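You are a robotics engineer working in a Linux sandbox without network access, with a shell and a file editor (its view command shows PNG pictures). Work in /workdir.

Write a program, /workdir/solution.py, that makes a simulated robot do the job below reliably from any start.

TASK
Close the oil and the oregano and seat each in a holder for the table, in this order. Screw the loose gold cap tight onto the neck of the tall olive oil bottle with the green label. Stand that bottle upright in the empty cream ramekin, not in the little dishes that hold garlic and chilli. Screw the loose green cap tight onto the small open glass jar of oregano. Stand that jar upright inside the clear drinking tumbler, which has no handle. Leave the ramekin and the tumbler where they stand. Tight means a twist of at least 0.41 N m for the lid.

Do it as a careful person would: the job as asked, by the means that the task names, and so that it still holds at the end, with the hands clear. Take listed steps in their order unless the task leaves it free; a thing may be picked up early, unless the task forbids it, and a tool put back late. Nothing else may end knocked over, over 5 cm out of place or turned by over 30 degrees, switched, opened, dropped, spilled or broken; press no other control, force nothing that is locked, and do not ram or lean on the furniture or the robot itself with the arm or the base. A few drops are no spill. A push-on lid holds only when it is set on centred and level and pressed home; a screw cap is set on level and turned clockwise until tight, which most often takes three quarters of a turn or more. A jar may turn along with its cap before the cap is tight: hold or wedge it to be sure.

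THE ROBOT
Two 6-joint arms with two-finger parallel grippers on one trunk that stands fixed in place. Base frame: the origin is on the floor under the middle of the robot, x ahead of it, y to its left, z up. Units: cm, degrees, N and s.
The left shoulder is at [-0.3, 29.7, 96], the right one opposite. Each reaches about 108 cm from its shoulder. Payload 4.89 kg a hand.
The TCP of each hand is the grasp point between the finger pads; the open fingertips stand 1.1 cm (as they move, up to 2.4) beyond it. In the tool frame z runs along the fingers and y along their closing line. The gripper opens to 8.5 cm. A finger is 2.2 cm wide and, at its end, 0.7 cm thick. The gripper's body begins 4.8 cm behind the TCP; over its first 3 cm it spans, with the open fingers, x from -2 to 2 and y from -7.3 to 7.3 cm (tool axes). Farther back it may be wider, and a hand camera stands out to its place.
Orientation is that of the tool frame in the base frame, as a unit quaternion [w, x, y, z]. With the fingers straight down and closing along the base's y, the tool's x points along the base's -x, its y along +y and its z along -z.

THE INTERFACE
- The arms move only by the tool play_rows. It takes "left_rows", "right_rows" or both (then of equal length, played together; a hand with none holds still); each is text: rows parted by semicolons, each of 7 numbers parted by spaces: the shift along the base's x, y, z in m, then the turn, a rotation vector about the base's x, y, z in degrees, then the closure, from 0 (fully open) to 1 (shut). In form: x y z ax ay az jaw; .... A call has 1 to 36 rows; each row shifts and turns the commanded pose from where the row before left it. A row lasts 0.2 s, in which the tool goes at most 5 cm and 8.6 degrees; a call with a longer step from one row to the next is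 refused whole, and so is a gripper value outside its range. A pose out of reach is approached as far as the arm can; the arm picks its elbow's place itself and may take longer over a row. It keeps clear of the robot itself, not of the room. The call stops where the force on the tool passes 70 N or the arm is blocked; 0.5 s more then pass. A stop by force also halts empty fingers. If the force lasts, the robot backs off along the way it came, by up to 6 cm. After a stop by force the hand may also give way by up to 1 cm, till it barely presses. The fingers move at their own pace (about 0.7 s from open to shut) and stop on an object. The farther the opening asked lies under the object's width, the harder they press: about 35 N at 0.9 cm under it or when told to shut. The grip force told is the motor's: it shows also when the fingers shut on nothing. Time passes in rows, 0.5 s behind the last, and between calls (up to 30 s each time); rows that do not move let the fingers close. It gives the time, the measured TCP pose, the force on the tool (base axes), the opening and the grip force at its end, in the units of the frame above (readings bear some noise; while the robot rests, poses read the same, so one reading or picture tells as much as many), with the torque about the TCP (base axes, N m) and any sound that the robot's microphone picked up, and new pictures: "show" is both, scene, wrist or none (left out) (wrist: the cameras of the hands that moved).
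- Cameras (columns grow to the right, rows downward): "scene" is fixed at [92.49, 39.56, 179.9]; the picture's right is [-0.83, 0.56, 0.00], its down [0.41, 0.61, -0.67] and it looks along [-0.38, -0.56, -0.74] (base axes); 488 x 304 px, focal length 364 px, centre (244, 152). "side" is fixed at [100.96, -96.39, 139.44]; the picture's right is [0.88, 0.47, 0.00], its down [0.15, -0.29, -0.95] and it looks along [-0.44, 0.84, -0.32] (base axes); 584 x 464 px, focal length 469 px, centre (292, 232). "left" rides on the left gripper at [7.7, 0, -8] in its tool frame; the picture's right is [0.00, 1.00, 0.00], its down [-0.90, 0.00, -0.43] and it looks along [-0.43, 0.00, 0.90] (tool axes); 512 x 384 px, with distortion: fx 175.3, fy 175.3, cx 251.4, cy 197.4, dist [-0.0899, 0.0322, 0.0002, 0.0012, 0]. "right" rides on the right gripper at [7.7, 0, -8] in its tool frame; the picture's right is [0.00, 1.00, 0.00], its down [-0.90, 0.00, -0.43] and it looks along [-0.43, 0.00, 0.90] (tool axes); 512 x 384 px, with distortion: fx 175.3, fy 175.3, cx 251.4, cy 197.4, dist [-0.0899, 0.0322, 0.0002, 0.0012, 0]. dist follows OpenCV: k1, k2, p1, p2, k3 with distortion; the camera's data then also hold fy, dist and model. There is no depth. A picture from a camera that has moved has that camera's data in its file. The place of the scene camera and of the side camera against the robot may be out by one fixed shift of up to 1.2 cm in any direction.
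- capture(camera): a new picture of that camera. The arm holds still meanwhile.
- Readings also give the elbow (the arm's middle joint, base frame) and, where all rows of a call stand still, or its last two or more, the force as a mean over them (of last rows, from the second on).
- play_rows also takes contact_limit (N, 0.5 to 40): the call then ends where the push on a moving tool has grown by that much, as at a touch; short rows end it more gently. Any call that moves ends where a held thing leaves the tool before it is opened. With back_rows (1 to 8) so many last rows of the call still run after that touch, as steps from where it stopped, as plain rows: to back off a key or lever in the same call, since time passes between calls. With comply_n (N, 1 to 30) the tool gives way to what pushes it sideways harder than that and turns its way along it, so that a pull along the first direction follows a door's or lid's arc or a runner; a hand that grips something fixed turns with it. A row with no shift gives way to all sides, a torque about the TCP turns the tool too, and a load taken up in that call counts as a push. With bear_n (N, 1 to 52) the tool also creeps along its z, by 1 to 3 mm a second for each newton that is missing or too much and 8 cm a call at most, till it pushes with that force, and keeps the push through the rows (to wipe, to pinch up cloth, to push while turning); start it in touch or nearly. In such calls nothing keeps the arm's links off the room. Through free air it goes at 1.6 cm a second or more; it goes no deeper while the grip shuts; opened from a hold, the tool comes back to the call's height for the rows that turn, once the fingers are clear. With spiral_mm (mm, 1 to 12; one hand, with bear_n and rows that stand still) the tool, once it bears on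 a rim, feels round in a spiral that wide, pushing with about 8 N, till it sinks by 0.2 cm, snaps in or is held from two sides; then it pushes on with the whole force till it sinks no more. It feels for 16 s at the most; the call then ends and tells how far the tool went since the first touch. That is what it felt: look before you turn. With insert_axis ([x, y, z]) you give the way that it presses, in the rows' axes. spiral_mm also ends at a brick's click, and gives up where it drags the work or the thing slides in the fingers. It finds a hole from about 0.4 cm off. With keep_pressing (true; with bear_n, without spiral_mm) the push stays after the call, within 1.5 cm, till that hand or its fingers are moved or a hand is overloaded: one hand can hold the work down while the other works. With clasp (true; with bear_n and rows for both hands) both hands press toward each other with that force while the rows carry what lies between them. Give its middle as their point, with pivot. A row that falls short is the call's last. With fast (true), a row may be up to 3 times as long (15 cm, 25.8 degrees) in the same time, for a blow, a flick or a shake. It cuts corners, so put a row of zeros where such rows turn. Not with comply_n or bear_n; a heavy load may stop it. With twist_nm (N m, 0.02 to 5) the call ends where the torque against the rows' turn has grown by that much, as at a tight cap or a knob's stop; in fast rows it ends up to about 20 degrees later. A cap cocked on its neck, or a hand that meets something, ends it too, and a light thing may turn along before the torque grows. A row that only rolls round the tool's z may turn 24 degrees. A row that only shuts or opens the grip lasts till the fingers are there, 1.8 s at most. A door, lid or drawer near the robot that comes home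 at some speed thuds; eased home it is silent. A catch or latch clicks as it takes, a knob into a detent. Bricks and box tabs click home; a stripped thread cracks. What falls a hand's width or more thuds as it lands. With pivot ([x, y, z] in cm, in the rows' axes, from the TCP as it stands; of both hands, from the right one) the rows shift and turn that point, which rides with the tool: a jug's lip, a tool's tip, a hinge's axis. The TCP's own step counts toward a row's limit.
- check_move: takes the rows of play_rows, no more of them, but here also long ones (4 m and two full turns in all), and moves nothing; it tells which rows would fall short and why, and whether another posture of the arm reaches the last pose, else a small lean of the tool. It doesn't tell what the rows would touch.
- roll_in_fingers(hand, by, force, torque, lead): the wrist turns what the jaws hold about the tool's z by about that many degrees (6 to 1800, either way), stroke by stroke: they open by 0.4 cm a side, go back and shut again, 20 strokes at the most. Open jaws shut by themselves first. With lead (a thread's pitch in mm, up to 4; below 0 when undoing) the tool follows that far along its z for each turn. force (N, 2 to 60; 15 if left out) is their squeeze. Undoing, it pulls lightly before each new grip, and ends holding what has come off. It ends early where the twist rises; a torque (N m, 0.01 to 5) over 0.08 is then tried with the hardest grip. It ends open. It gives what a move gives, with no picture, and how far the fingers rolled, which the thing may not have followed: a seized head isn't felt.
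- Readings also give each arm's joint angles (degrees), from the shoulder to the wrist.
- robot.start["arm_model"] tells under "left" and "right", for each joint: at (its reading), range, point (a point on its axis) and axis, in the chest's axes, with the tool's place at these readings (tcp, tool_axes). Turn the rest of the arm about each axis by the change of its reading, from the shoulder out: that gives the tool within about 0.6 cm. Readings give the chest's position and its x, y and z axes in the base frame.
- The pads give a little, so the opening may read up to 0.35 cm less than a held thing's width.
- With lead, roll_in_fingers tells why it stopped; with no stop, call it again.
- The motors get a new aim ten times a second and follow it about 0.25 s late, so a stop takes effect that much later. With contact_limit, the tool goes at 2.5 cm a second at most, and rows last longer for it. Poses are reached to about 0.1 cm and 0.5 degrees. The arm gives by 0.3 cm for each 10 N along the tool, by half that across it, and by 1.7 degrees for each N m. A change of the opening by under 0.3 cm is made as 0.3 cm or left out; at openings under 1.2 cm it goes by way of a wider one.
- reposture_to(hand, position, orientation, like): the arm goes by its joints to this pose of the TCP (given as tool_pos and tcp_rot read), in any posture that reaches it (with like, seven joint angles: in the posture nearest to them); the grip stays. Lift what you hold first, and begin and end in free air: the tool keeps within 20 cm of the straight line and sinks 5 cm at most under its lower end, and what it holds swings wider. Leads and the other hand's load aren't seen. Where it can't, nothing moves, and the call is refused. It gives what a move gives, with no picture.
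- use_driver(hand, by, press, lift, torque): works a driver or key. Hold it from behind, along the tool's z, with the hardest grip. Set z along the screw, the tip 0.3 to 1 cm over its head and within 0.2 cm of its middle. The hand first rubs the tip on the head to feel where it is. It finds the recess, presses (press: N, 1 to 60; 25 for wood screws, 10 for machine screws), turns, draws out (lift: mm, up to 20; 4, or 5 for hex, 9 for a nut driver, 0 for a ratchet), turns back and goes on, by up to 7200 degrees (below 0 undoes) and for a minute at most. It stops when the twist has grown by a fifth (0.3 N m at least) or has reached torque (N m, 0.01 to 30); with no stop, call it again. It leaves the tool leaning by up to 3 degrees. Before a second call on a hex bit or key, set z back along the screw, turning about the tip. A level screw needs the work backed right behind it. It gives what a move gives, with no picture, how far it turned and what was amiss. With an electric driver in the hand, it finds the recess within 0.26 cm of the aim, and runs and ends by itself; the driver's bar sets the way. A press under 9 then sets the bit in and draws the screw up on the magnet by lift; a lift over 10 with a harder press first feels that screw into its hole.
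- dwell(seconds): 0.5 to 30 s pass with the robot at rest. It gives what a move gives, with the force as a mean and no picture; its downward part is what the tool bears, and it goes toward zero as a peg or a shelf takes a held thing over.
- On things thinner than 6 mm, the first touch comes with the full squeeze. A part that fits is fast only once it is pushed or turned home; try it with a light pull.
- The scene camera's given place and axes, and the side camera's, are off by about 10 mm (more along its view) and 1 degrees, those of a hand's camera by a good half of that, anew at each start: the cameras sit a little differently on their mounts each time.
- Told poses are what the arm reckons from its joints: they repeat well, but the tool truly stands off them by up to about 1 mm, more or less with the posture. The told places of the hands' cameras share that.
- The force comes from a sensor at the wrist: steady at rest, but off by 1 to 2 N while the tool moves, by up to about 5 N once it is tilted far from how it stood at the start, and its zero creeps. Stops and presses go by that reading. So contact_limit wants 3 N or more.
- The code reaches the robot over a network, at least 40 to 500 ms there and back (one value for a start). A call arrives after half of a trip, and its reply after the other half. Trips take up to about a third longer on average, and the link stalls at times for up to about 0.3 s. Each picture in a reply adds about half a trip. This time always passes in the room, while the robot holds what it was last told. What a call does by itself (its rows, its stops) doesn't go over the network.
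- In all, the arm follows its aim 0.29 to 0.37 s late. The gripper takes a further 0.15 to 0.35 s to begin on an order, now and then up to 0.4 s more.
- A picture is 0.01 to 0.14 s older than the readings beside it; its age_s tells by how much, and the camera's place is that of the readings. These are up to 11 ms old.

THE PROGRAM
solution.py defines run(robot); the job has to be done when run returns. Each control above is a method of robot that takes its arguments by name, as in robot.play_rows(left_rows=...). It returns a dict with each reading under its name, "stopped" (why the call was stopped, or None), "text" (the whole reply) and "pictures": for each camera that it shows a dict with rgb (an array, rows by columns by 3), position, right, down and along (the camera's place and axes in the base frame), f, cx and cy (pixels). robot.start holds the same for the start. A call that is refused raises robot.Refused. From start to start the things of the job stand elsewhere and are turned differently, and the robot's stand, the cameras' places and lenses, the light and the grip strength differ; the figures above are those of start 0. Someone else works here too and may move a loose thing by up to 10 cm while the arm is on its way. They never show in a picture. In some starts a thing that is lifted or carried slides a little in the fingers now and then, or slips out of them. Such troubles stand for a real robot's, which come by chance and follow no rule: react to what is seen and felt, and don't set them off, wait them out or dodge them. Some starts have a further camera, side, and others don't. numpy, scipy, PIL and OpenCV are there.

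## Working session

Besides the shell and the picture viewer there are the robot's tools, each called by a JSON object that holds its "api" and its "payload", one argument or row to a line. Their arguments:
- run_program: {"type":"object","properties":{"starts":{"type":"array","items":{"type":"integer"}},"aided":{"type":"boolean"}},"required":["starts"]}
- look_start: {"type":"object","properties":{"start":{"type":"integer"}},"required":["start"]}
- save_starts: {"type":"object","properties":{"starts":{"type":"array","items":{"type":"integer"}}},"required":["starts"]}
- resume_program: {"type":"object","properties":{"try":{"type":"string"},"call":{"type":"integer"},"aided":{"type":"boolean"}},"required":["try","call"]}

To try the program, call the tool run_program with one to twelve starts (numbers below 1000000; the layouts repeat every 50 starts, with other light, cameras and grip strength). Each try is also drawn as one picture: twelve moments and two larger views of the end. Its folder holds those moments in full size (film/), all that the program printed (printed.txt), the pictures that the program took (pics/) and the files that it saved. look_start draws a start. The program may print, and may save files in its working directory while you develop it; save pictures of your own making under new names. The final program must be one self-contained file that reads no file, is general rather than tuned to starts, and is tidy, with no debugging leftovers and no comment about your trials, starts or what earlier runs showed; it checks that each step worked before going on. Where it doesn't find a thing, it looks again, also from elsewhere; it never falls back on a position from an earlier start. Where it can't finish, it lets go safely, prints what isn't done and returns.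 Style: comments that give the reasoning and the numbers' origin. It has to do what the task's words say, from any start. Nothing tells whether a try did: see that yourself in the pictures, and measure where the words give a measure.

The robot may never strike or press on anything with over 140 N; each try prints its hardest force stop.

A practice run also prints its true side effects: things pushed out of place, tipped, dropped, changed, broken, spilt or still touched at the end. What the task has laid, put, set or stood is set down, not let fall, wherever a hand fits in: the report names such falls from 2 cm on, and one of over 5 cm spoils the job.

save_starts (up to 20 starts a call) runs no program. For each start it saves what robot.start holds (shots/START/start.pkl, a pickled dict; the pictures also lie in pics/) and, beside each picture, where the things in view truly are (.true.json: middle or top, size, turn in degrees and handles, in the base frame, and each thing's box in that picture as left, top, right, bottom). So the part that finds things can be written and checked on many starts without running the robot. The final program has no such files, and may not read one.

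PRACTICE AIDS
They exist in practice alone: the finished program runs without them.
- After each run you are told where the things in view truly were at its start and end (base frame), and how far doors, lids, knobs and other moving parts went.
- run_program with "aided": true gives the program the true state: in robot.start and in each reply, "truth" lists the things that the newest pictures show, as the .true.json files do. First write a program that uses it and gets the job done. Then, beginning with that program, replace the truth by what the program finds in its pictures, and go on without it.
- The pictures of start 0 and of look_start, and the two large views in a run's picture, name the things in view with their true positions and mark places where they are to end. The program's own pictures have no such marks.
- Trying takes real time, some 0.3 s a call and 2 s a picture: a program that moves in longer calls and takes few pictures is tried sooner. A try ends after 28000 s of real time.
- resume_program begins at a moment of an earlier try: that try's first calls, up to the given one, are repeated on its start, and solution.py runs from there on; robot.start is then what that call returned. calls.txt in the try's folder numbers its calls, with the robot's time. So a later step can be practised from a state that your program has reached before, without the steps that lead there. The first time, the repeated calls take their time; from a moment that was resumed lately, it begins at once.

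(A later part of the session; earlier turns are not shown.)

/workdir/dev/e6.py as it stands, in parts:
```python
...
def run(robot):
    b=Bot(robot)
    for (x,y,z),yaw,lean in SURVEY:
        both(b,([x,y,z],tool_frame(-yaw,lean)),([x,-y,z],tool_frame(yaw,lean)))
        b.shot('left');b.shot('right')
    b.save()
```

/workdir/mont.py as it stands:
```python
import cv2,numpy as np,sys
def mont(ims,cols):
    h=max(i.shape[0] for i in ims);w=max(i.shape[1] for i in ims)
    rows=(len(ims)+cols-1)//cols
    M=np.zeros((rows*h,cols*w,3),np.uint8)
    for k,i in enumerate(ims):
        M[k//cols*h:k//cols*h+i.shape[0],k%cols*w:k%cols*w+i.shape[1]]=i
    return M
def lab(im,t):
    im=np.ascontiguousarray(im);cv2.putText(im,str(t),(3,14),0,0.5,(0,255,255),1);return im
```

{"api": "run_program", "payload": {
  "starts": [0,14,17,21,22,24,26,30,32,35,37,39],
  "aided": true
}}

```text
start 0: the program ran to its end; ended at 28 s after 18 calls; force stops 0; side effects: none; picture: runs/009_start0/film.png
truly, at the start (base frame, cm): olive oil bottle middle [77.4, 6.1, 105.8], turned 1.0 degrees; ramekin middle [64.8, 12.5, 93.7], turned -22.0 degrees; spice jar middle [72.4, -11.0, 96.4], turned 18.0 degrees; tumbler middle [78.5, -51.4, 96.0], turned 171.0 degrees
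truly, at the end (base frame, cm): olive oil bottle middle [77.4, 6.1, 105.8], turned 1.0 degrees; ramekin middle [64.8, 12.5, 93.7], turned -22.0 degrees; spice jar middle [72.4, -11.0, 96.4], turned 18.0 degrees; tumbler middle [78.5, -51.4, 96.0], turned 171.0 degrees
truly, parts that move: kitchen scale tare button slides from 0 (shut) to 2 (open) mm: -0 at the start, -0 to -0 on the way, -0 at the end

start 14: the program ran to its end; ended at 17 s after 18 calls; force stops 0; side effects: none; picture: runs/009_start14/film.png
truly, at the start (base frame, cm): olive oil bottle middle [63.8, 14.0, 105.8], turned 9.0 degrees; ramekin middle [66.7, 34.5, 93.7], turned -117.0 degrees; spice jar middle [84.9, -18.3, 96.4], turned 144.0 degrees; tumbler middle [79.6, -28.5, 96.0], turned 91.0 degrees
truly, at the end (base frame, cm): olive oil bottle middle [63.8, 14.0, 105.8], turned 9.0 degrees; ramekin middle [66.7, 34.5, 93.7], turned -117.0 degrees; spice jar middle [84.9, -18.3, 96.4], turned 144.0 degrees; tumbler middle [79.6, -28.5, 96.0], turned 91.0 degrees; back left burner knob middle [60.2, -61.5, 83.8], turned to 0.0 degrees (shut 0.0, open 165.0)
truly, parts that move: back left burner knob turns from 0 (shut) to 165 (open) degrees: 0 at the start, 0 to 0 on the way, 0 at the end

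start 17: the program ran to its end; ended at 19 s after 18 calls; force stops 0; side effects: none; picture: runs/009_start17/film.png
truly, at the start (base frame, cm): olive oil bottle middle [59.8, -2.9, 105.8], turned 174.0 degrees; ramekin middle [64.6, 44.0, 93.7], turned 172.0 degrees; spice jar middle [80.9, -17.9, 96.4], turned 110.0 degrees; tumbler middle [60.8, -37.0, 96.0], turned -39.0 degrees
truly, at the end (base frame, cm): olive oil bottle middle [59.8, -2.9, 105.8], turned 174.0 degrees; ramekin middle [64.6, 44.0, 93.7], turned 172.0 degrees; spice jar middle [80.9, -17.9, 96.4], turned 110.0 degrees; tumbler middle [60.8, -37.0, 96.0], turned -39.0 degrees; back left burner knob middle [55.3, -61.5, 83.8], turned to 0.0 degrees (shut 0.0, open 165.0)
truly, parts that move: kitchen scale tare button slides from 0 (shut) to 2 (open) mm: -0 at the start, -0 to -0 on the way, -0 at the end; back left burner knob turns from 0 (shut) to 165 (open) degrees: 0 at the start, 0 to 0 on the way, 0 at the end

start 21: the program ran to its end; ended at 19 s after 18 calls; force stops 0; side effects: none; picture: runs/009_start21/film.png
truly, at the start (base frame, cm): olive oil bottle middle [86.9, 16.0, 105.8], turned 79.0 degrees; ramekin middle [80.1, 30.5, 93.7], turned -148.0 degrees; spice jar middle [81.1, -3.0, 96.4], turned -121.0 degrees; tumbler middle [86.7, -25.0, 96.0], turned -16.0 degrees
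truly, at the end (base frame, cm): olive oil bottle middle [86.9, 16.0, 105.8], turned 79.0 degrees; ramekin middle [80.1, 30.5, 93.7], turned -148.0 degrees; spice jar middle [81.1, -3.0, 96.4], turned -121.0 degrees; tumbler middle [86.7, -25.0, 96.0], turned -16.0 degrees; back left burner knob middle [65.2, -56.5, 83.8], turned to 0.0 degrees (shut 0.0, open 165.0)
truly, parts that move: back left burner knob turns from 0 (shut) to 165 (open) degrees: 0 at the start, 0 to 0 on the way, 0 at the end

start 22: the program ran to its end; ended at 24 s after 18 calls; force stops 0; side effects: none; picture: runs/009_start22/film.png
truly, at the start (base frame, cm): olive oil bottle middle [79.3, 29.6, 105.8], turned 5.0 degrees; ramekin middle [67.8, 26.7, 93.7], turned 68.0 degrees; spice jar middle [78.8, -9.0, 96.4], turned -49.0 degrees; tumbler middle [67.6, -16.4, 96.0], turned 82.0 degrees
truly, at the end (base frame, cm): olive oil bottle middle [79.3, 29.6, 105.8], turned 5.0 degrees; ramekin middle [67.8, 26.7, 93.7], turned 68.0 degrees; spice jar middle [78.8, -9.0, 96.4], turned -49.0 degrees; tumbler middle [67.6, -16.4, 96.0], turned 82.0 degrees; back left burner knob middle [60.2, -56.5, 83.8], turned to 0.0 degrees (shut 0.0, open 165.0)
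truly, parts that move: back left burner knob turns from 0 (shut) to 165 (open) degrees: 0 at the start, 0 to 0 on the way, 0 at the end

start 24: the program ran to its end; ended at 17 s after 18 calls; force stops 0; side effects: none; picture: runs/009_start24/film.png
truly, at the start (base frame, cm): olive oil bottle middle [75.5, -6.4, 105.8], turned -9.0 degrees; ramekin middle [79.8, 33.4, 93.7], turned 18.0 degrees; spice jar middle [94.8, -24.8, 96.4], turned 100.0 degrees; tumbler middle [86.8, -12.0, 96.0], turned -22.0 degrees
truly, at the end (base frame, cm): olive oil bottle middle [75.5, -6.4, 105.8], turned -9.0 degrees; ramekin middle [79.8, 33.4, 93.7], turned 18.0 degrees; spice jar middle [94.8, -24.8, 96.4], turned 100.0 degrees; tumbler middle [86.8, -12.0, 96.0], turned -22.0 degrees

start 26: the program ran to its end; ended at 17 s after 18 calls; force stops 0; side effects: none; picture: runs/009_start26/film.png
truly, at the start (base frame, cm): olive oil bottle middle [71.9, 2.8, 105.8], turned 34.0 degrees; ramekin middle [75.4, 40.6, 93.7], turned -146.0 degrees; spice jar middle [57.5, -22.8, 96.4], turned -174.0 degrees; tumbler middle [63.1, -39.8, 96.0], turned 150.0 degrees
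truly, at the end (base frame, cm): olive oil bottle middle [71.9, 2.8, 105.8], turned 34.0 degrees; ramekin middle [75.4, 40.6, 93.7], turned -146.0 degrees; spice jar middle [57.5, -22.8, 96.4], turned -174.0 degrees; tumbler middle [63.1, -39.8, 96.0], turned 150.0 degrees
truly, parts that move: kitchen scale tare button slides from 0 (shut) to 2 (open) mm: -0 at the start, -0 to -0 on the way, -0 at the end

start 30: the program ran to its end; ended at 28 s after 18 calls; force stops 0; side effects: none; picture: runs/009_start30/film.png
truly, at the start (base frame, cm): olive oil bottle middle [76.3, 6.0, 105.8], turned -43.0 degrees; ramekin middle [73.5, 17.9, 93.7], turned 16.0 degrees; spice jar middle [93.2, -19.9, 96.4], turned 101.0 degrees; tumbler middle [70.7, -20.8, 96.0], turned -145.0 degrees
truly, at the end (base frame, cm): olive oil bottle middle [76.3, 6.0, 105.8], turned -43.0 degrees; ramekin middle [73.5, 17.9, 93.7], turned 16.0 degrees; spice jar middle [93.2, -19.9, 96.4], turned 101.0 degrees; tumbler middle [70.7, -20.8, 96.0], turned -145.0 degrees; back left burner knob middle [60.2, -61.5, 83.8], turned to 0.0 degrees (shut 0.0, open 165.0)
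truly, parts that move: back left burner knob turns from 0 (shut) to 165 (open) degrees: 0 at the start, 0 to 0 on the way, 0 at the end

start 32: the program ran to its end; ended at 18 s after 18 calls; force stops 0; side effects: none; picture: runs/009_start32/film.png
truly, at the start (base frame, cm): olive oil bottle middle [84.0, 6.7, 105.8], turned -86.0 degrees; ramekin middle [80.8, 25.3, 93.7], turned 107.0 degrees; spice jar middle [85.6, -29.8, 96.4], turned 172.0 degrees; tumbler middle [65.1, -20.5, 96.0], turned 18.0 degrees
truly, at the end (base frame, cm): olive oil bottle middle [84.0, 6.7, 105.8], turned -86.0 degrees; ramekin middle [80.8, 25.3, 93.7], turned 107.0 degrees; spice jar middle [85.6, -29.8, 96.4], turned 172.0 degrees; tumbler middle [65.1, -20.5, 96.0], turned 18.0 degrees; back left burner knob middle [60.2, -61.5, 83.8], turned to 0.0 degrees (shut 0.0, open 165.0)
truly, parts that move: back left burner knob turns from 0 (shut) to 165 (open) degrees: 0 at the start, 0 to 0 on the way, 0 at the end

start 35: the program ran to its end; ended at 18 s after 18 calls; force stops 0; side effects: none; picture: runs/009_start35/film.png
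truly, at the start (base frame, cm): olive oil bottle middle [59.8, 16.5, 105.8], turned -19.0 degrees; ramekin middle [74.0, 28.3, 93.7], turned 87.0 degrees; spice jar middle [73.4, -1.2, 96.4], turned 156.0 degrees; tumbler middle [76.1, -28.0, 96.0], turned -15.0 degrees
truly, at the end (base frame, cm): olive oil bottle middle [59.8, 16.5, 105.8], turned -19.0 degrees; ramekin middle [74.0, 28.3, 93.7], turned 87.0 degrees; spice jar middle [73.4, -1.2, 96.4], turned 156.0 degrees; tumbler middle [76.1, -28.0, 96.0], turned -15.0 degrees; back left burner knob middle [55.2, -61.5, 83.8], turned to 0.0 degrees (shut 0.0, open 165.0)
truly, parts that move: kitchen scale tare button slides from 0 (shut) to 2 (open) mm: -0 at the start, -0 to -0 on the way, -0 at the end; back left burner knob turns from 0 (shut) to 165 (open) degrees: 0 at the start, 0 to 0 on the way, 0 at the end

start 37: the program ran to its end; ended at 26 s after 18 calls; force stops 0; side effects: none; picture: runs/009_start37/film.png
truly, at the start (base frame, cm): olive oil bottle middle [83.2, 14.6, 105.8], turned 97.0 degrees; ramekin middle [72.6, 33.3, 93.7], turned -79.0 degrees; spice jar middle [77.1, 3.1, 96.4], turned -93.0 degrees; tumbler middle [81.3, -10.3, 96.0], turned -104.0 degrees
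truly, at the end (base frame, cm): olive oil bottle middle [83.2, 14.6, 105.8], turned 97.0 degrees; ramekin middle [72.6, 33.3, 93.7], turned -79.0 degrees; spice jar middle [77.1, 3.1, 96.4], turned -93.0 degrees; tumbler middle [81.3, -10.3, 96.0], turned -104.0 degrees; back left burner knob middle [60.2, -56.5, 83.8], turned to 0.0 degrees (shut 0.0, open 165.0)
truly, parts that move: back left burner knob turns from 0 (shut) to 165 (open) degrees: 0 at the start, 0 to 0 on the way, 0 at the end

start 39: the program ran to its end; ended at 18 s after 18 calls; force stops 0; side effects: none; picture: runs/009_start39/film.png
truly, at the start (base frame, cm): olive oil bottle middle [79.6, 14.3, 105.8], turned -96.0 degrees; ramekin middle [70.3, 19.5, 93.7], turned 87.0 degrees; spice jar middle [83.4, -29.0, 96.4], turned 83.0 degrees; tumbler middle [71.1, -41.5, 96.0], turned 105.0 degrees
truly, at the end (base frame, cm): olive oil bottle middle [79.6, 14.3, 105.8], turned -96.0 degrees; ramekin middle [70.3, 19.5, 93.7], turned 87.0 degrees; spice jar middle [83.4, -29.0, 96.4], turned 83.0 degrees; tumbler middle [71.1, -41.5, 96.0], turned 105.0 degrees
truly, parts that move: back left burner knob turns from 0 (shut) to 165 (open) degrees: 0 at the start, 0 to 0 on the way, 0 at the end
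```

```bash
cd /workdir; mkdir -p src; cat > src/p1_head.py <<'E'
"""Cap the oil bottle and the oregano jar, and stand them in the ramekin and the tumbler.

The left hand is the vice: held level, it grips the bottle and then the jar from the side.
The right hand works from above: it fetches the caps, screws them on and carries the jar.
Everything is found with the two hand cameras, whose mounts are calibrated on the spot.
Lengths are in cm and angles in degrees, in the base frame, unless a comment says otherwise.
"""
import itertools
import math

import cv2
import numpy as np
from scipy import ndimage
from scipy.optimize import least_squares, minimize
from scipy.spatial.transform import Rotation

LEFT, RIGHT = "left", "right"
UP = np.array([0.0, 0.0, 1.0])
COUNTER = 91.4  # a standard 36-inch worktop


# ---------------------------------------------------------------- geometry

def unit(v):
    v = np.asarray(v, float)
    return v / (np.linalg.norm(v, axis=-1, keepdims=True) + 1e-12)


def dist(a, b):
    return float(np.linalg.norm(np.subtract(a, b)))


def heading(yaw):
    return np.array([math.cos(math.radians(yaw)), math.sin(math.radians(yaw))])


def bearing(v):
    return math.degrees(math.atan2(v[1], v[0]))


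def wrap(angle, period=360.0):
    return (angle + period / 2) % period - period / 2


def above(xy, height):
    """The point at this height over the counter."""
    return np.array([xy[0], xy[1], COUNTER + height])


def turn(rotvec):
    return cv2.Rodrigues(np.radians(np.asarray(rotvec, float)))[0]


def turn_between(frame, goal):
    return Rotation.from_matrix(goal @ frame.T).as_rotvec(degrees=True)


def top_frame(yaw, lean=0.0):
    """Fingers down and leaning toward the heading yaw, the camera behind them."""
    return turn([0, 0, yaw]) @ turn([0, -lean, 0]) @ np.diag([-1.0, 1.0, -1.0])


def side_frame(yaw, dip=0.0):
    """Fingers along the heading yaw and dipping under the level, the camera on top."""
    return top_frame(yaw, 90.0 - dip) @ np.diag([-1.0, -1.0, 1.0])


def tip_reach(gap):
    """How far the fingertips stand beyond the TCP: they swing on an arc, from 1.1 to 2.45."""
    return math.sqrt(5.7 ** 2 - (gap / 2 - 0.5) ** 2) - 3.2
E
cat > src/p2_view.py <<'E'


# ---------------------------------------------------------------- pictures

class View:
    """A hand camera's picture, with the corrected place of the camera."""

    def __init__(self, picture, hand, tcp, frame, gap, other_arm=None):
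        self.hand, self.tcp, self.frame, self.gap = hand, tcp, frame, gap
        self.other_arm = other_arm
        self.rgb = np.ascontiguousarray(picture["rgb"], np.uint8)
        self.told_place = np.array(picture["position"], float)
        self.told_axes = np.array([picture[k] for k in ("right", "down", "along")], float)
        # The told centre counts from the picture's corner, OpenCV from the first pixel's middle.
        self.lens = np.array([[picture["f"], 0, picture["cx"] - 0.5],
                              [0, picture.get("fy", picture["f"]), picture["cy"] - 0.5], [0, 0, 1]])
        self.warp = np.array(picture.get("dist", np.zeros(5)), float)
        self.features = None
        self.set_mount(np.zeros(6))

        # On a square-root scale an edge counts nearly alike in the shade and in the glare.
        tone = np.sqrt(self.rgb.astype(np.float32) / 255)
        self.tone = cv2.GaussianBlur(tone, (0, 0), 0.6)
        gx = cv2.Scharr(self.tone, cv2.CV_32F, 1, 0) / 32
        gy = cv2.Scharr(self.tone, cv2.CV_32F, 0, 1) / 32
        # The gradient with its angle doubled, so that both flanks of a thin line add up.
        self.edges = np.dstack([(gx * gx - gy * gy).mean(2), (2 * gx * gy).mean(2),
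                                (gx * gx + gy * gy).mean(2)])
        self.grain = float(np.percentile(self.edges[:220, :, 2], 40))
        self._fields = {}

    def mounted(self, mount):
        """Place and axes for a mount error: a shift and a turn in the camera's own axes."""
        return self.told_place + mount[:3] @ self.told_axes, turn(mount[3:]).T @ self.told_axes

    def set_mount(self, mount):
        self.place, self.axes = self.mounted(mount)
        self._clear = None

    def project(self, points):
        """Pixels of points; those behind or far beside the camera land off the picture."""
        local = (np.asarray(points, np.float32) - self.place.astype(np.float32)) @ self.axes.T.astype(np.float32)
        depth = np.maximum(local[..., 2], 0.05)
        x, y = local[..., 0] / depth, local[..., 1] / depth
        r2 = np.minimum(x * x + y * y, 6)
        k1, k2, p1, p2, k3 = self.warp.tolist()
        (fx, _, cx), (_, fy, cy) = self.lens[:2].tolist()
        gain = 1 + r2 * (k1 + r2 * (k2 + r2 * k3))
        u = fx * (x * gain + 2 * p1 * x * y + p2 * (r2 + 2 * x * x)) + cx
        v = fy * (y * gain + 2 * p2 * x * y + p1 * (r2 + 2 * y * y)) + cy
        return np.clip(np.stack([u, v], -1), -2000, 2500)

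    def rays(self, pixels):
        """Unit rays through pixels, in the camera's axes."""
        flat = cv2.undistortPointsIter(np.asarray(pixels, float).reshape(-1, 1, 2), self.lens, self.warp,
                                       None, None, (cv2.TERM_CRITERIA_COUNT, 30, 0)).reshape(-1, 2)
        return unit(np.c_[flat, np.ones(len(flat))])

    @staticmethod
    def sample(image, pixels):
        """Image values at pixels of any shape; zero off the picture."""
        flat = np.asarray(pixels, np.float32).reshape(-1, 2)
        padded = np.zeros((-(-len(flat) // 512) * 512, 2), np.float32)
        padded[:len(flat)] = flat
        values = cv2.remap(image, padded.reshape(-1, 512, 2), None, cv2.INTER_LINEAR)
        return values.reshape(len(padded), -1)[:len(flat)].reshape(pixels.shape[:-1] + image.shape[2:])

    @property
    def clear(self):
        """1 where the picture shows the room, 0 where it shows the robot."""
        if self._clear is None:
            mask = np.ones(self.rgb.shape[:2], np.uint8)
            half, tip = self.gap / 2, tip_reach(self.gap)
            # One side of the gripper as outlines (y, z) with a half width: pad, linkage, palm.
            parts = [([(half, tip), (half + 0.8, tip), (half + 1.4, tip - 4), (half, tip - 4)], 1.15),
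                     ([(half + 0.2, tip - 3.8), (half + 3.0, tip - 4.2), (half + 3.2, tip - 5), (5.5, -8), (0.8, -6.5)], 2.0),
                     ([(0, -4.6), (3.2, -4.6), (3.2, -8), (0, -8)], 1.6)]
            for (outline, width), side in itertools.product(parts, (-1, 1)):
                corners = np.array([(x, side * y, z) for y, z in outline for x in (-width, width)])
                pixels = self.project(self.tcp + corners @ self.frame.T)
                cv2.fillConvexPoly(mask, cv2.convexHull(pixels.astype(np.int32)), 0)
            for *centre, radius in [] if self.other_arm is None else self.other_arm:
                if (centre - self.place) @ self.axes[2] > radius:
                    across = unit(np.cross(centre - self.place, self.axes[:2])) * radius
                    ring = [centre + heading(a) @ across for a in range(0, 360, 45)]
                    cv2.fillConvexPoly(mask, cv2.convexHull(self.project(ring).astype(np.int32)), 0)
            self._clear = cv2.erode(mask, np.ones((7, 7), np.uint8), borderValue=0).astype(np.float32)
        return self._clear

    def field(self, blur):
        """Per pixel: the edge's doubled direction (length up to 1 for a clean edge) and `clear`."""
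        if blur not in self._fields:
            edges = cv2.GaussianBlur(self.edges, (0, 0), blur)
            # Three times the grain's energy halves an edge's vote: specks count for little.
            self._fields[blur] = edges[..., :2] / (edges[..., 2:] + 3 * self.grain)
        return np.dstack([self._fields[blur] * self.clear[..., None], self.clear])


class Mounts:
    """The hand cameras' mount errors, from matched features.

    The two rays to one feature must meet. The arms' poses are good to 0.1, so what is left
    of that miss over many pairs of pictures is due to the mounts.
    """

    def __init__(self):
        self.views, self.matches = [], []
        self.error = {LEFT: np.zeros(6), RIGHT: np.zeros(6)}

    def add(self, view):
        sift = cv2.SIFT_create(1200, contrastThreshold=0.015, enable_precise_upscale=True)
        # The wider margin allows for a mount that is not corrected yet.
        mask = cv2.erode(view.clear, np.ones((21, 21), np.uint8)).astype(np.uint8)
        points, codes = sift.detectAndCompute(cv2.cvtColor(view.rgb, cv2.COLOR_RGB2GRAY), mask)
        if len(points) < 20:
            return
        view.features = view.rays([p.pt for p in points]), np.sqrt(codes / codes.sum(1, keepdims=True))
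        for index, other in enumerate(self.views):
            if dist(view.told_place, other.told_place) < 4:
                continue
            cost = 2 - 2 * view.features[1] @ other.features[1].T
            best, rows = cost.argmin(1), np.arange(len(cost))
            lowest = np.partition(cost, 1, axis=1)
            # Lowe's ratio test (on squared distances), and each must be the other's best.
            good = (lowest[:, 0] < 0.6 * lowest[:, 1]) & (cost.argmin(0)[best] == rows)
            pair = np.tile([len(self.views), index], (good.sum(), 1))
            self.matches.append(np.c_[pair, view.features[0][good], other.features[0][best[good]]])
        self.views.append(view)

    def _misses(self, errors, matches):
        """How far each pair of rays misses, in pixels."""
        poses = [v.mounted(errors[:6] if v.hand == LEFT else errors[6:]) for v in self.views]
        places, axes = (np.array(part) for part in zip(*poses))
        i, j = matches[:, :2].astype(int).T
        a = np.einsum("nk,nkl->nl", matches[:, 2:5], axes[i])
        b = np.einsum("nk,nkl->nl", matches[:, 5:8], axes[j])
        base = places[j] - places[i]
        scale = np.sqrt((np.cross(a, base) ** 2).sum(1) + (np.cross(b, base) ** 2).sum(1))
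        return self.views[0].lens[0, 0] * (np.cross(a, b) * base).sum(1) / scale

    def solve(self):
        matches = np.vstack(self.matches)
        errors = np.r_[self.error[LEFT], self.error[RIGHT]]
        # The gate closes from what a raw mount can miss by (12 px) to the features' own scatter.
        for gate, scatter in ((12, 2.0), (3, 0.6), (1.2, 0.3)):
            kept = matches[np.abs(self._misses(errors, matches)) < gate]
            # The second part is the prior: mounts are off by about 0.5 cm and 0.5 degrees.
            errors = least_squares(lambda e: np.r_[self._misses(e, kept), 0.6 * e], errors,
                                   loss="cauchy", f_scale=scatter).x
        self.error = {LEFT: errors[:6], RIGHT: errors[6:]}
        return len(kept)
E
cat > dev/off.py <<'E'
import sys,pickle,glob,json,time,os
sys.path.insert(0,'/workdir')
from mont import *
for f in sorted(glob.glob('/workdir/src/p[1-4]*.py')): exec(compile(open(f).read(),f,'exec'))
np.set_printoptions(precision=2,suppress=True,linewidth=170)
RUNS=sorted(glob.glob('/workdir/runs/00[89]_start*'),key=lambda r:int(r.split('start')[1]))
NAMES={'olive oil bottle':'bottle','ramekin':'ramekin','spice jar':'jar','tumbler':'tumbler'}
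def truth(s):
    T={}
    for f in glob.glob(f'/workdir/shots/{s%50}/pics/*.true.json'):
        for t in json.load(open(f))['things']:
            if t['name'] in NAMES: T[NAMES[t['name']]]=np.array(t['centre'][:2]+[t['yaw']])
    return T
def load(run,verbose=False):
    S=[s for s in pickle.load(open(run+'/shots.pkl','rb')) if s['cam'] in (LEFT,RIGHT)]
    V=[View(s,s['cam'],s['p'],s['R'],s['gap'],s.get('other')) for s in S]
    if os.path.exists(run+'/mount.pkl'): err=pickle.load(open(run+'/mount.pkl','rb'))
    else:
        M=Mounts(); [M.add(v) for v in V]; n=M.solve(); err=M.error; pickle.dump(err,open(run+'/mount.pkl','wb'))
        if verbose: print(run[-8:],sum(map(len,M.matches)),n,err[LEFT],err[RIGHT])
    for v,s in zip(V,S): v.set_mount(err[v.hand]); v.truth=s['truth']
    return V
def ortho(v,z,x0=50,x1=105,y0=-60,y1=55,s=6):
    x,y=np.meshgrid(np.arange(x1,x0,-1/s),np.arange(y1,y0,-1/s),indexing='ij')
    px=v.project(np.dstack([x,y,np.full_like(x,COUNTER+z)]))
    return v.sample(v.rgb,px),v.sample(v.clear,px)
E
python3 - <<'E'
exec(open('/workdir/dev/off.py').read())
t=time.time()
for r in RUNS: V=load(r,True)
print(time.time()-t)
V=load(RUNS[2])
cv2.imwrite('v/a.png',mont([cv2.resize((v.rgb[...,::-1]*(.5+.5*v.clear[...,None])+[60,0,0]*(1-v.clear[...,None])).astype(np.uint8),None,fx=.75,fy=.75,interpolation=cv2.INTER_AREA) for v in V],4))
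E
```

```text
9_start0 1031 419 [-0.48  0.46 -0.61  0.3   0.44 -0.36] [ 0.65 -0.07 -0.46  0.59  0.36 -0.05]
8_start1 1120 448 [ 0.07  0.    0.86  0.52  0.1  -0.07] [ 0.33  0.36 -0.34  0.12 -0.05  0.09]
8_start2 1022 413 [ 0.04 -0.03 -0.09 -0.04  0.33  0.18] [-0.31  0.76  0.06 -0.29 -0.18 -0.37]
8_start3 992 343 [-0.25 -0.34  0.66 -0.13  0.33 -0.03] [-0.84 -0.25 -0.51 -0.08 -0.4   0.29]
8_start4 915 348 [ 0.18  0.46  0.48 -0.03  0.6  -0.54] [-0.56 -0.08 -0.01  0.03  0.16  0.19]
8_start5 1028 408 [ 0.36  0.83 -1.58 -0.01 -0.26 -0.69] [ 0.37  0.07  2.27  0.14 -0.3   0.09]
8_start6 1037 452 [ 0.03 -0.07 -1.05  0.43  0.21  0.21] [-0.09  0.14 -0.56 -0.07 -0.02 -0.18]
8_start7 1014 410 [-0.31 -0.33 -0.68 -0.23  0.25 -0.29] [ 0.16 -1.    0.03 -0.37 -0.12  0.13]
8_start8 947 339 [-0.39  0.58  0.61  0.08 -0.85 -0.05] [ 0.21  0.42  0.51 -0.09 -0.11  0.14]
8_start9 923 403 [ 0.46  0.45 -0.13 -0.4  -0.33  0.03] [ 0.02  0.16 -0.34  0.45  0.13  0.4 ]
_start10 943 414 [ 0.19 -0.18 -0.21 -0.21  0.18  0.82] [-0.38 -0.03  1.21  0.31  0.47  0.23]
_start11 951 378 [ 0.37 -0.33  0.95  0.19  0.58  0.01] [ 0.05 -0.11 -0.35  0.03 -0.21 -0.17]
_start12 949 407 [ 0.42  0.15 -0.05  0.01  0.67  0.2 ] [-0.37  0.07 -0.28  0.37  0.08  0.09]
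_start14 871 362 [ 0.34  0.81 -0.26  0.68 -0.01 -0.32] [ 0.1  -0.11  0.21  0.05  0.32  0.18]
_start17 1102 417 [-0.27  0.43  0.17 -0.16 -0.2  -0.22] [ 0.22 -0.2   1.31  0.2  -0.04  1.  ]
_start21 926 379 [-0.01  0.38 -1.38  0.4  -0.92  0.33] [-0.43  0.53  0.72  0.46  0.02  0.37]
_start22 1006 407 [ 0.29  0.89 -1.17  0.09  0.18 -0.47] [ 0.5   0.75  0.31  0.1  -0.41  0.31]
_start24 1016 450 [-0.07 -0.25  0.22 -0.14 -0.03  0.59] [ 0.12 -0.33  0.73  0.29 -0.83 -0.19]
_start26 1131 497 [-0.6   0.03  0.62 -0.77 -0.22  0.37] [ 0.25  0.01  0.15  0.09 -0.68 -0.03]
_start30 982 358 [ 0.59  0.39 -0.17 -0.13 -0.19  0.31] [ 0.01  0.78  0.88 -0.26  0.38  0.18]
_start32 1071 414 [-0.24 -0.35  0.02 -0.01  0.05  0.04] [ 0.4  -0.22 -1.45 -0.18 -0.08  0.34]
_start35 939 423 [-0.84 -0.13  0.23  0.31 -0.32 -0.28] [-0.14  0.16 -0.91 -0.06  0.18 -0.35]
_start37 993 416 [ 0.58 -0.16 -0.19  0.48  0.05  0.16] [ 0.22 -0.06  0.55 -0.5   0.14 -0.2 ]
_start39 1022 465 [-0.73 -0.5   0.36  0.06  0.15 -0.2 ] [ 0.7  -0.17 -1.62 -0.36 -0.15 -0.44]
35.35097646713257
```

View /workdir/v/a.png

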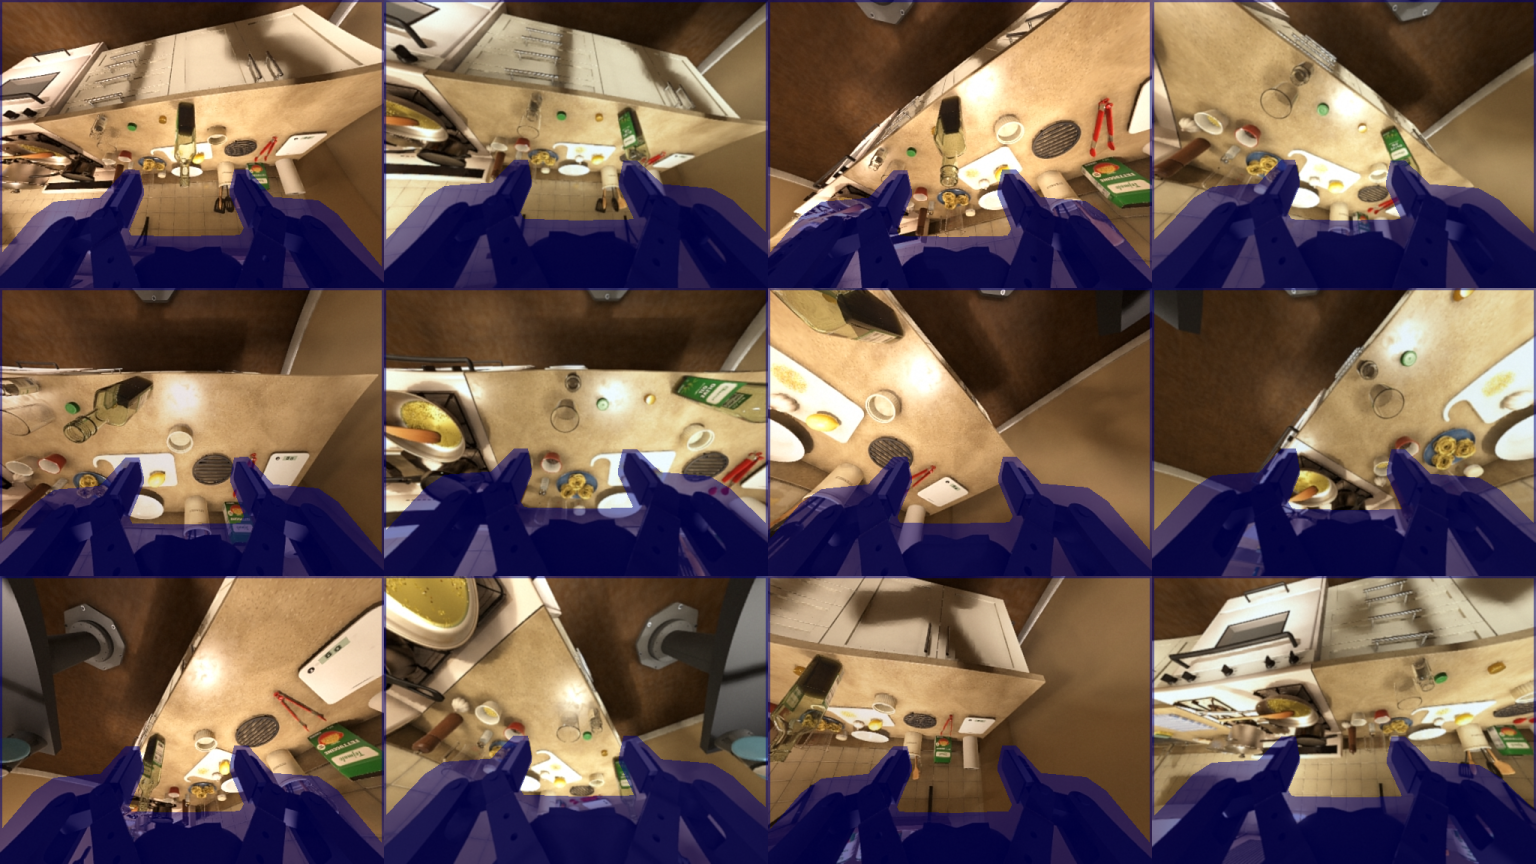

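```bash
cd /workdir; python3 - <<'E'
exec(open('/workdir/dev/off.py').read())
V=load(RUNS[2])
ims=[]
for i in (3,5,7,4):
    im,m=ortho(V[i],0,58,115,-50,35,6)
    g=np.sqrt(im.astype(np.float32).mean(2)/255)
    h=cv2.GaussianBlur(g,(0,0),1)-cv2.GaussianBlur(g,(0,0),3)
    h=h/np.sqrt(cv2.GaussianBlur(h*h,(0,0),8)+1e-6)
    ims.append(np.dstack([np.clip(128+50*h*m,0,255).astype(np.uint8)]*3))
cv2.imwrite('v/a.png',mont(ims,2))
E
```

```text
(no output)
```

View /workdir/v/a.png

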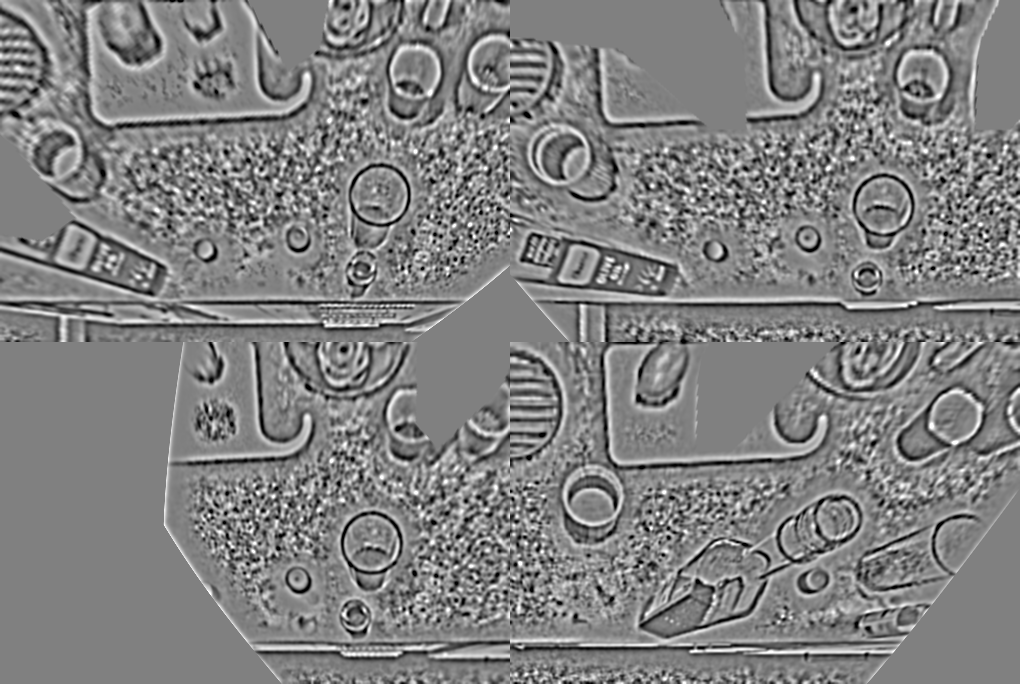

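```bash
cd /workdir; python3 - <<'E'
s=open('src/p2_view.py').read()
s=s[:s.index('class Mounts')]
s=s.replace("        self.features = None\n","")
s+='''def ground_grid(x_range, y_range, step):
    """Points (x, y) of a map whose rows run along x and whose columns run along y."""
    return np.dstack(np.meshgrid(np.arange(*x_range, step), np.arange(*y_range, step), indexing="ij"))


def lifted(points, height):
    """Points (x, y) as points at this height over the counter."""
    points = np.asarray(points)
    return np.concatenate([points, np.full(points.shape[:-1] + (1,), COUNTER + height)], -1)


class Mounts:
    """The hand cameras' mount errors, from the counter's speckle.

    Laid flat on the counter, all pictures must show a patch of it at the same place. The
    arms' poses are good to 0.1, so the offsets that remain are due to the mounts.
    """

    STEP, PATCH = 0.2, 15  # cm a pixel (about what the cameras resolve); half a patch in pixels

    def __init__(self):
        self.error = {LEFT: np.zeros(6), RIGHT: np.zeros(6)}
        self.grid = ground_grid((48, 112), (-62, 66), self.STEP)

    def _speckle(self, view):
        points = lifted(self.grid, 0)
        pixels = view.project(points)
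        flat = view.sample(view.tone.mean(2), pixels)
        band = cv2.GaussianBlur(flat, (0, 0), 0.7) - cv2.GaussianBlur(flat, (0, 0), 2.5)
        band /= np.sqrt(cv2.GaussianBlur(band * band, (0, 0), 4) + 1e-6)
        # Farther than 55 the speckle is too fine for the camera.
        usable = (view.sample(view.clear, pixels) > 0.99) & (np.linalg.norm(points - view.place, axis=2) < 55)
        size = 2 * self.PATCH + 1
        return band * usable, cv2.erode(usable.astype(np.uint8), np.ones((size, size), np.uint8), borderValue=0)

    def _match(self, views, search):
        """Rows of: two views' numbers and their rays (camera axes) to the same patch."""
        maps, rows, half = [self._speckle(v) for v in views], [], self.PATCH
        wide = half + search
        for i, j in itertools.combinations(range(len(views)), 2):
            shared = (maps[i][1] & maps[j][1])[wide:-wide:20, wide:-wide:20]
            for r, c in np.argwhere(shared) * 20 + wide:
                fit = cv2.matchTemplate(maps[j][0][r - wide:r + wide + 1, c - wide:c + wide + 1],
                                        maps[i][0][r - half:r + half + 1, c - half:c + half + 1], cv2.TM_CCOEFF_NORMED)
                _, peak, _, (v, u) = cv2.minMaxLoc(fit)
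                if peak < 0.3 or not (0 < u < 2 * search and 0 < v < 2 * search):
                    continue
                rivals = fit.copy()
                rivals[max(u - 2, 0):u + 3, max(v - 2, 0):v + 3] = 0
                # A straight edge matches all along itself: only a lone peak counts.
                if rivals.max() < 0.65 * peak:
                    fine = [(b - a) / (2 * (2 * peak - a - b)) for a, b in (fit[[u - 1, u + 1], v], fit[u, [v - 1, v + 1]])]
                    here = above(self.grid[r, c], 0)
                    there = above(self.grid[r, c] + (np.add([u, v], fine) - search) * self.STEP, 0)
                    rows.append([i, j, *views[i].axes @ (here - views[i].place), *views[j].axes @ (there - views[j].place)])
        return np.array(rows).reshape(-1, 8)

    @staticmethod
    def _offsets(errors, views, matches):
        poses = [v.mounted(errors[:6] if v.hand == LEFT else errors[6:12]) for v in views]
        places, axes = (np.array(part) for part in zip(*poses))
        spots = []
        for index, rays in ((matches[:, 0].astype(int), matches[:, 2:5]), (matches[:, 1].astype(int), matches[:, 5:8])):
            rays = np.einsum("nk,nkl->nl", rays, axes[index])
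            spots.append(places[index, :2] + rays[:, :2] * (COUNTER + errors[12] - places[index, 2:]) / rays[:, 2:])
        return (spots[0] - spots[1]).ravel()

    def solve(self, views, rough):
        """Correct the mounts; returns how many patches agree to within 0.2 afterwards."""
        errors = np.r_[self.error[LEFT], self.error[RIGHT], 0]
        # Raw mounts put a patch up to 3 cm apart in two pictures, corrected ones under 0.6.
        for search, scatter in ((16, 0.2), (5, 0.07))[0 if rough else 1:]:
            matches = self._match(views, search)
            if len(matches) < 40:
                return 0
            # The prior: mounts are off by about 0.5 cm and 0.5 degrees.
            errors = least_squares(lambda e: np.r_[self._offsets(e, views, matches), 0.1 * e[:12], W * e[12]],
                                   errors, loss="cauchy", f_scale=scatter).x
            self.error = {LEFT: errors[:6], RIGHT: errors[6:12]}
            self.h=errors[12]; self.off=self._offsets(errors, views, matches); self.m=matches
            for view in views:
                view.set_mount(self.error[view.hand])
        return int((np.abs(self._offsets(errors, views, matches)).reshape(-1, 2).max(1) < 0.2).sum())
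W=0.1
'''
open('src/p2_view.py','w').write(s)
s=open('dev/off.py').read()
s=s.replace("M=Mounts(); [M.add(v) for v in V]; n=M.solve();","M=Mounts(); n=M.solve(V[:12],True);").replace("sum(map(len,M.matches)),n,","len(M.m),n,round(M.h,2),np.median(abs(M.off)).round(3),")
open('dev/off.py','w').write(s)
E
rm runs/*/mount.pkl; python3 - <<'E'
exec(open('/workdir/dev/off.py').read())
t=time.time()
for r in RUNS: V=load(r,True)
print(time.time()-t)
E
```

```text
9_start0 1029 933 0.07 0.03 [-0.55  0.33 -0.83 -0.07  0.62 -0.48] [ 0.67  0.   -0.45  0.66  0.39  0.02]
8_start1 1090 1052 0.05 0.03 [ 0.11 -0.03  0.84  0.41  0.02 -0.  ] [ 0.32  0.28 -0.59 -0.13 -0.15  0.11]
8_start2 597 543 -0.08 0.025 [ 0.02 -0.06 -0.24 -0.16  0.35  0.2 ] [-0.38  0.75 -0.18 -0.36 -0.26 -0.33]
8_start3 696 652 0.04 0.041 [-0.24 -0.43  0.5  -0.35  0.27 -0.  ] [-0.96 -0.22 -0.18  0.17 -0.39  0.44]
8_start4 884 839 0.08 0.025 [ 0.09  0.55  0.47 -0.02  0.69 -0.54] [-0.49  0.    0.08  0.09  0.15  0.21]
8_start5 1169 1138 0.02 0.024 [ 0.17  0.45 -1.69 -0.46 -0.09 -0.68] [ 0.4  -0.04  2.32  0.04 -0.35  0.1 ]
8_start6 634 560 0.03 0.031 [ 0.11 -0.14 -1.3   0.18  0.19  0.24] [-0.15  0.07 -0.67 -0.11 -0.09 -0.18]
8_start7 807 757 0.11 0.032 [ 0.19  0.35 -0.7   0.26 -0.07 -0.39] [ 0.22 -0.49 -0.14  0.01 -0.35  0.33]
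8_start8 872 845 0.0 0.024 [-0.5   0.39  0.51 -0.31 -0.83  0.  ] [ 0.29  0.2   0.22 -0.51 -0.13  0.06]
8_start9 1194 1159 -0.1 0.033 [ 0.47  0.38 -0.24 -0.44 -0.11 -0.09] [-0.02  0.21 -0.52  0.43  0.11  0.4 ]
_start10 1142 1107 -0.04 0.02 [ 0.28 -0.01 -0.27 -0.1   0.11  0.95] [-0.49 -0.18  1.15  0.3   0.45  0.23]
_start11 824 782 0.03 0.027 [ 0.4  -0.4   0.75 -0.07  0.55  0.07] [ 0.04 -0.13 -0.38 -0.03 -0.24 -0.11]
_start12 683 637 -0.09 0.023 [ 0.36  0.15 -0.14 -0.06  0.67  0.27] [-0.29  0.05 -0.24  0.37  0.05  0.01]
_start14 810 772 0.02 0.017 [ 0.32  0.83 -0.29  0.68  0.09 -0.37] [ 0.21 -0.21  0.18 -0.06  0.19  0.16]
_start17 1099 1058 -0.01 0.022 [-0.32  0.29  0.3  -0.17 -0.13 -0.13] [ 0.1  -0.24  1.25  0.28  0.06  0.96]
_start21 652 558 -0.08 0.024 [-0.01  0.25 -1.37  0.31 -0.99  0.42] [-0.42  0.5   0.7   0.26  0.07  0.45]
_start22 753 684 -0.02 0.034 [ 0.31  0.5  -1.24 -0.11  0.26 -0.46] [ 0.32  0.35  0.38 -0.14 -0.34  0.48]
_start24 770 703 -0.14 0.024 [ 0.08 -0.53  0.26 -0.29 -0.12  0.59] [ 0.04 -0.49  0.81  0.28 -0.83 -0.14]
_start26 1158 1104 -0.0 0.024 [-0.6   0.06  0.58 -0.75 -0.17  0.35] [ 0.12  0.05  0.1   0.15 -0.71  0.11]
_start30 901 867 0.05 0.024 [ 0.56  0.42 -0.06 -0.05 -0.14  0.36] [ 0.06  0.87  0.97 -0.01  0.3   0.1 ]
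_start32 818 765 0.0 0.031 [-0.12 -0.45 -0.08 -0.    0.03  0.02] [ 0.35 -0.12 -1.55 -0.06 -0.1   0.33]
_start35 1074 1035 0.01 0.026 [-0.77  0.07  0.1   0.36 -0.35 -0.36] [-0.14  0.32 -0.82  0.14  0.24 -0.27]
_start37 868 834 -0.06 0.024 [ 0.66 -0.38 -0.35  0.22  0.1   0.17] [ 0.15  0.07  0.3  -0.52  0.17 -0.17]
_start39 559 491 -0.11 0.032 [-0.68 -0.53  0.51  0.14  0.11 -0.06] [ 0.78 -0.13 -1.28 -0.03 -0.1  -0.54]
39.87634205818176
```

```bash
cd /workdir; cat > dev/fing.py <<'E'
exec(open('/workdir/dev/off.py').read())
def fingmap(V,h,s=25):
    vs=[v for v in V if v.hand==h][:6]; v=vs[0]
    g=np.median([v.tone.mean(2) for v in vs],0).astype(np.float32)
    z,y=np.meshgrid(np.arange(2.5,-5,-1/s),np.arange(-8,8,1/s),indexing='ij')
    return v.sample(g,v.project(v.tcp+np.dstack([np.full_like(y,1.1),y,z])@v.frame.T))
if __name__=='__main__':
    F=[fingmap(load(r),h) for r in RUNS for h in (LEFT,RIGHT)]
    B=[np.clip((f-.3)/.15,0,1) for f in F]; m=np.mean(B,0)
    out=[]
    for b in B:
        row=[]
        for sl in (np.s_[10:120,60:130],np.s_[10:120,270:340]):
            W=np.eye(2,3,dtype=np.float32)
            try: W=cv2.findTransformECC(m[sl].astype(np.float32),b[sl].astype(np.float32),W,cv2.MOTION_TRANSLATION,(3,50,1e-4),None,5)[1]
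            except: W[:,2]=np.nan
            row+=list(W[:,2]/2.5)
        out.append(row)
    out=np.array(out);print('mm',np.nanstd(out,0),np.nanmax(abs(out),0),out[:2])
    cv2.imwrite('v/a.png',(np.hstack([m,np.mean(F,0)*2,F[0]*2]).clip(0,1)*255).astype(np.uint8))
E
python3 dev/fing.py
```

```text
mm [0.79 1.52 0.87 1.48] [2.42 3.59 1.78 3.99] [[-0.13  3.47  1.47  1.27]
 [-0.88 -0.11 -0.81  0.7 ]]
```

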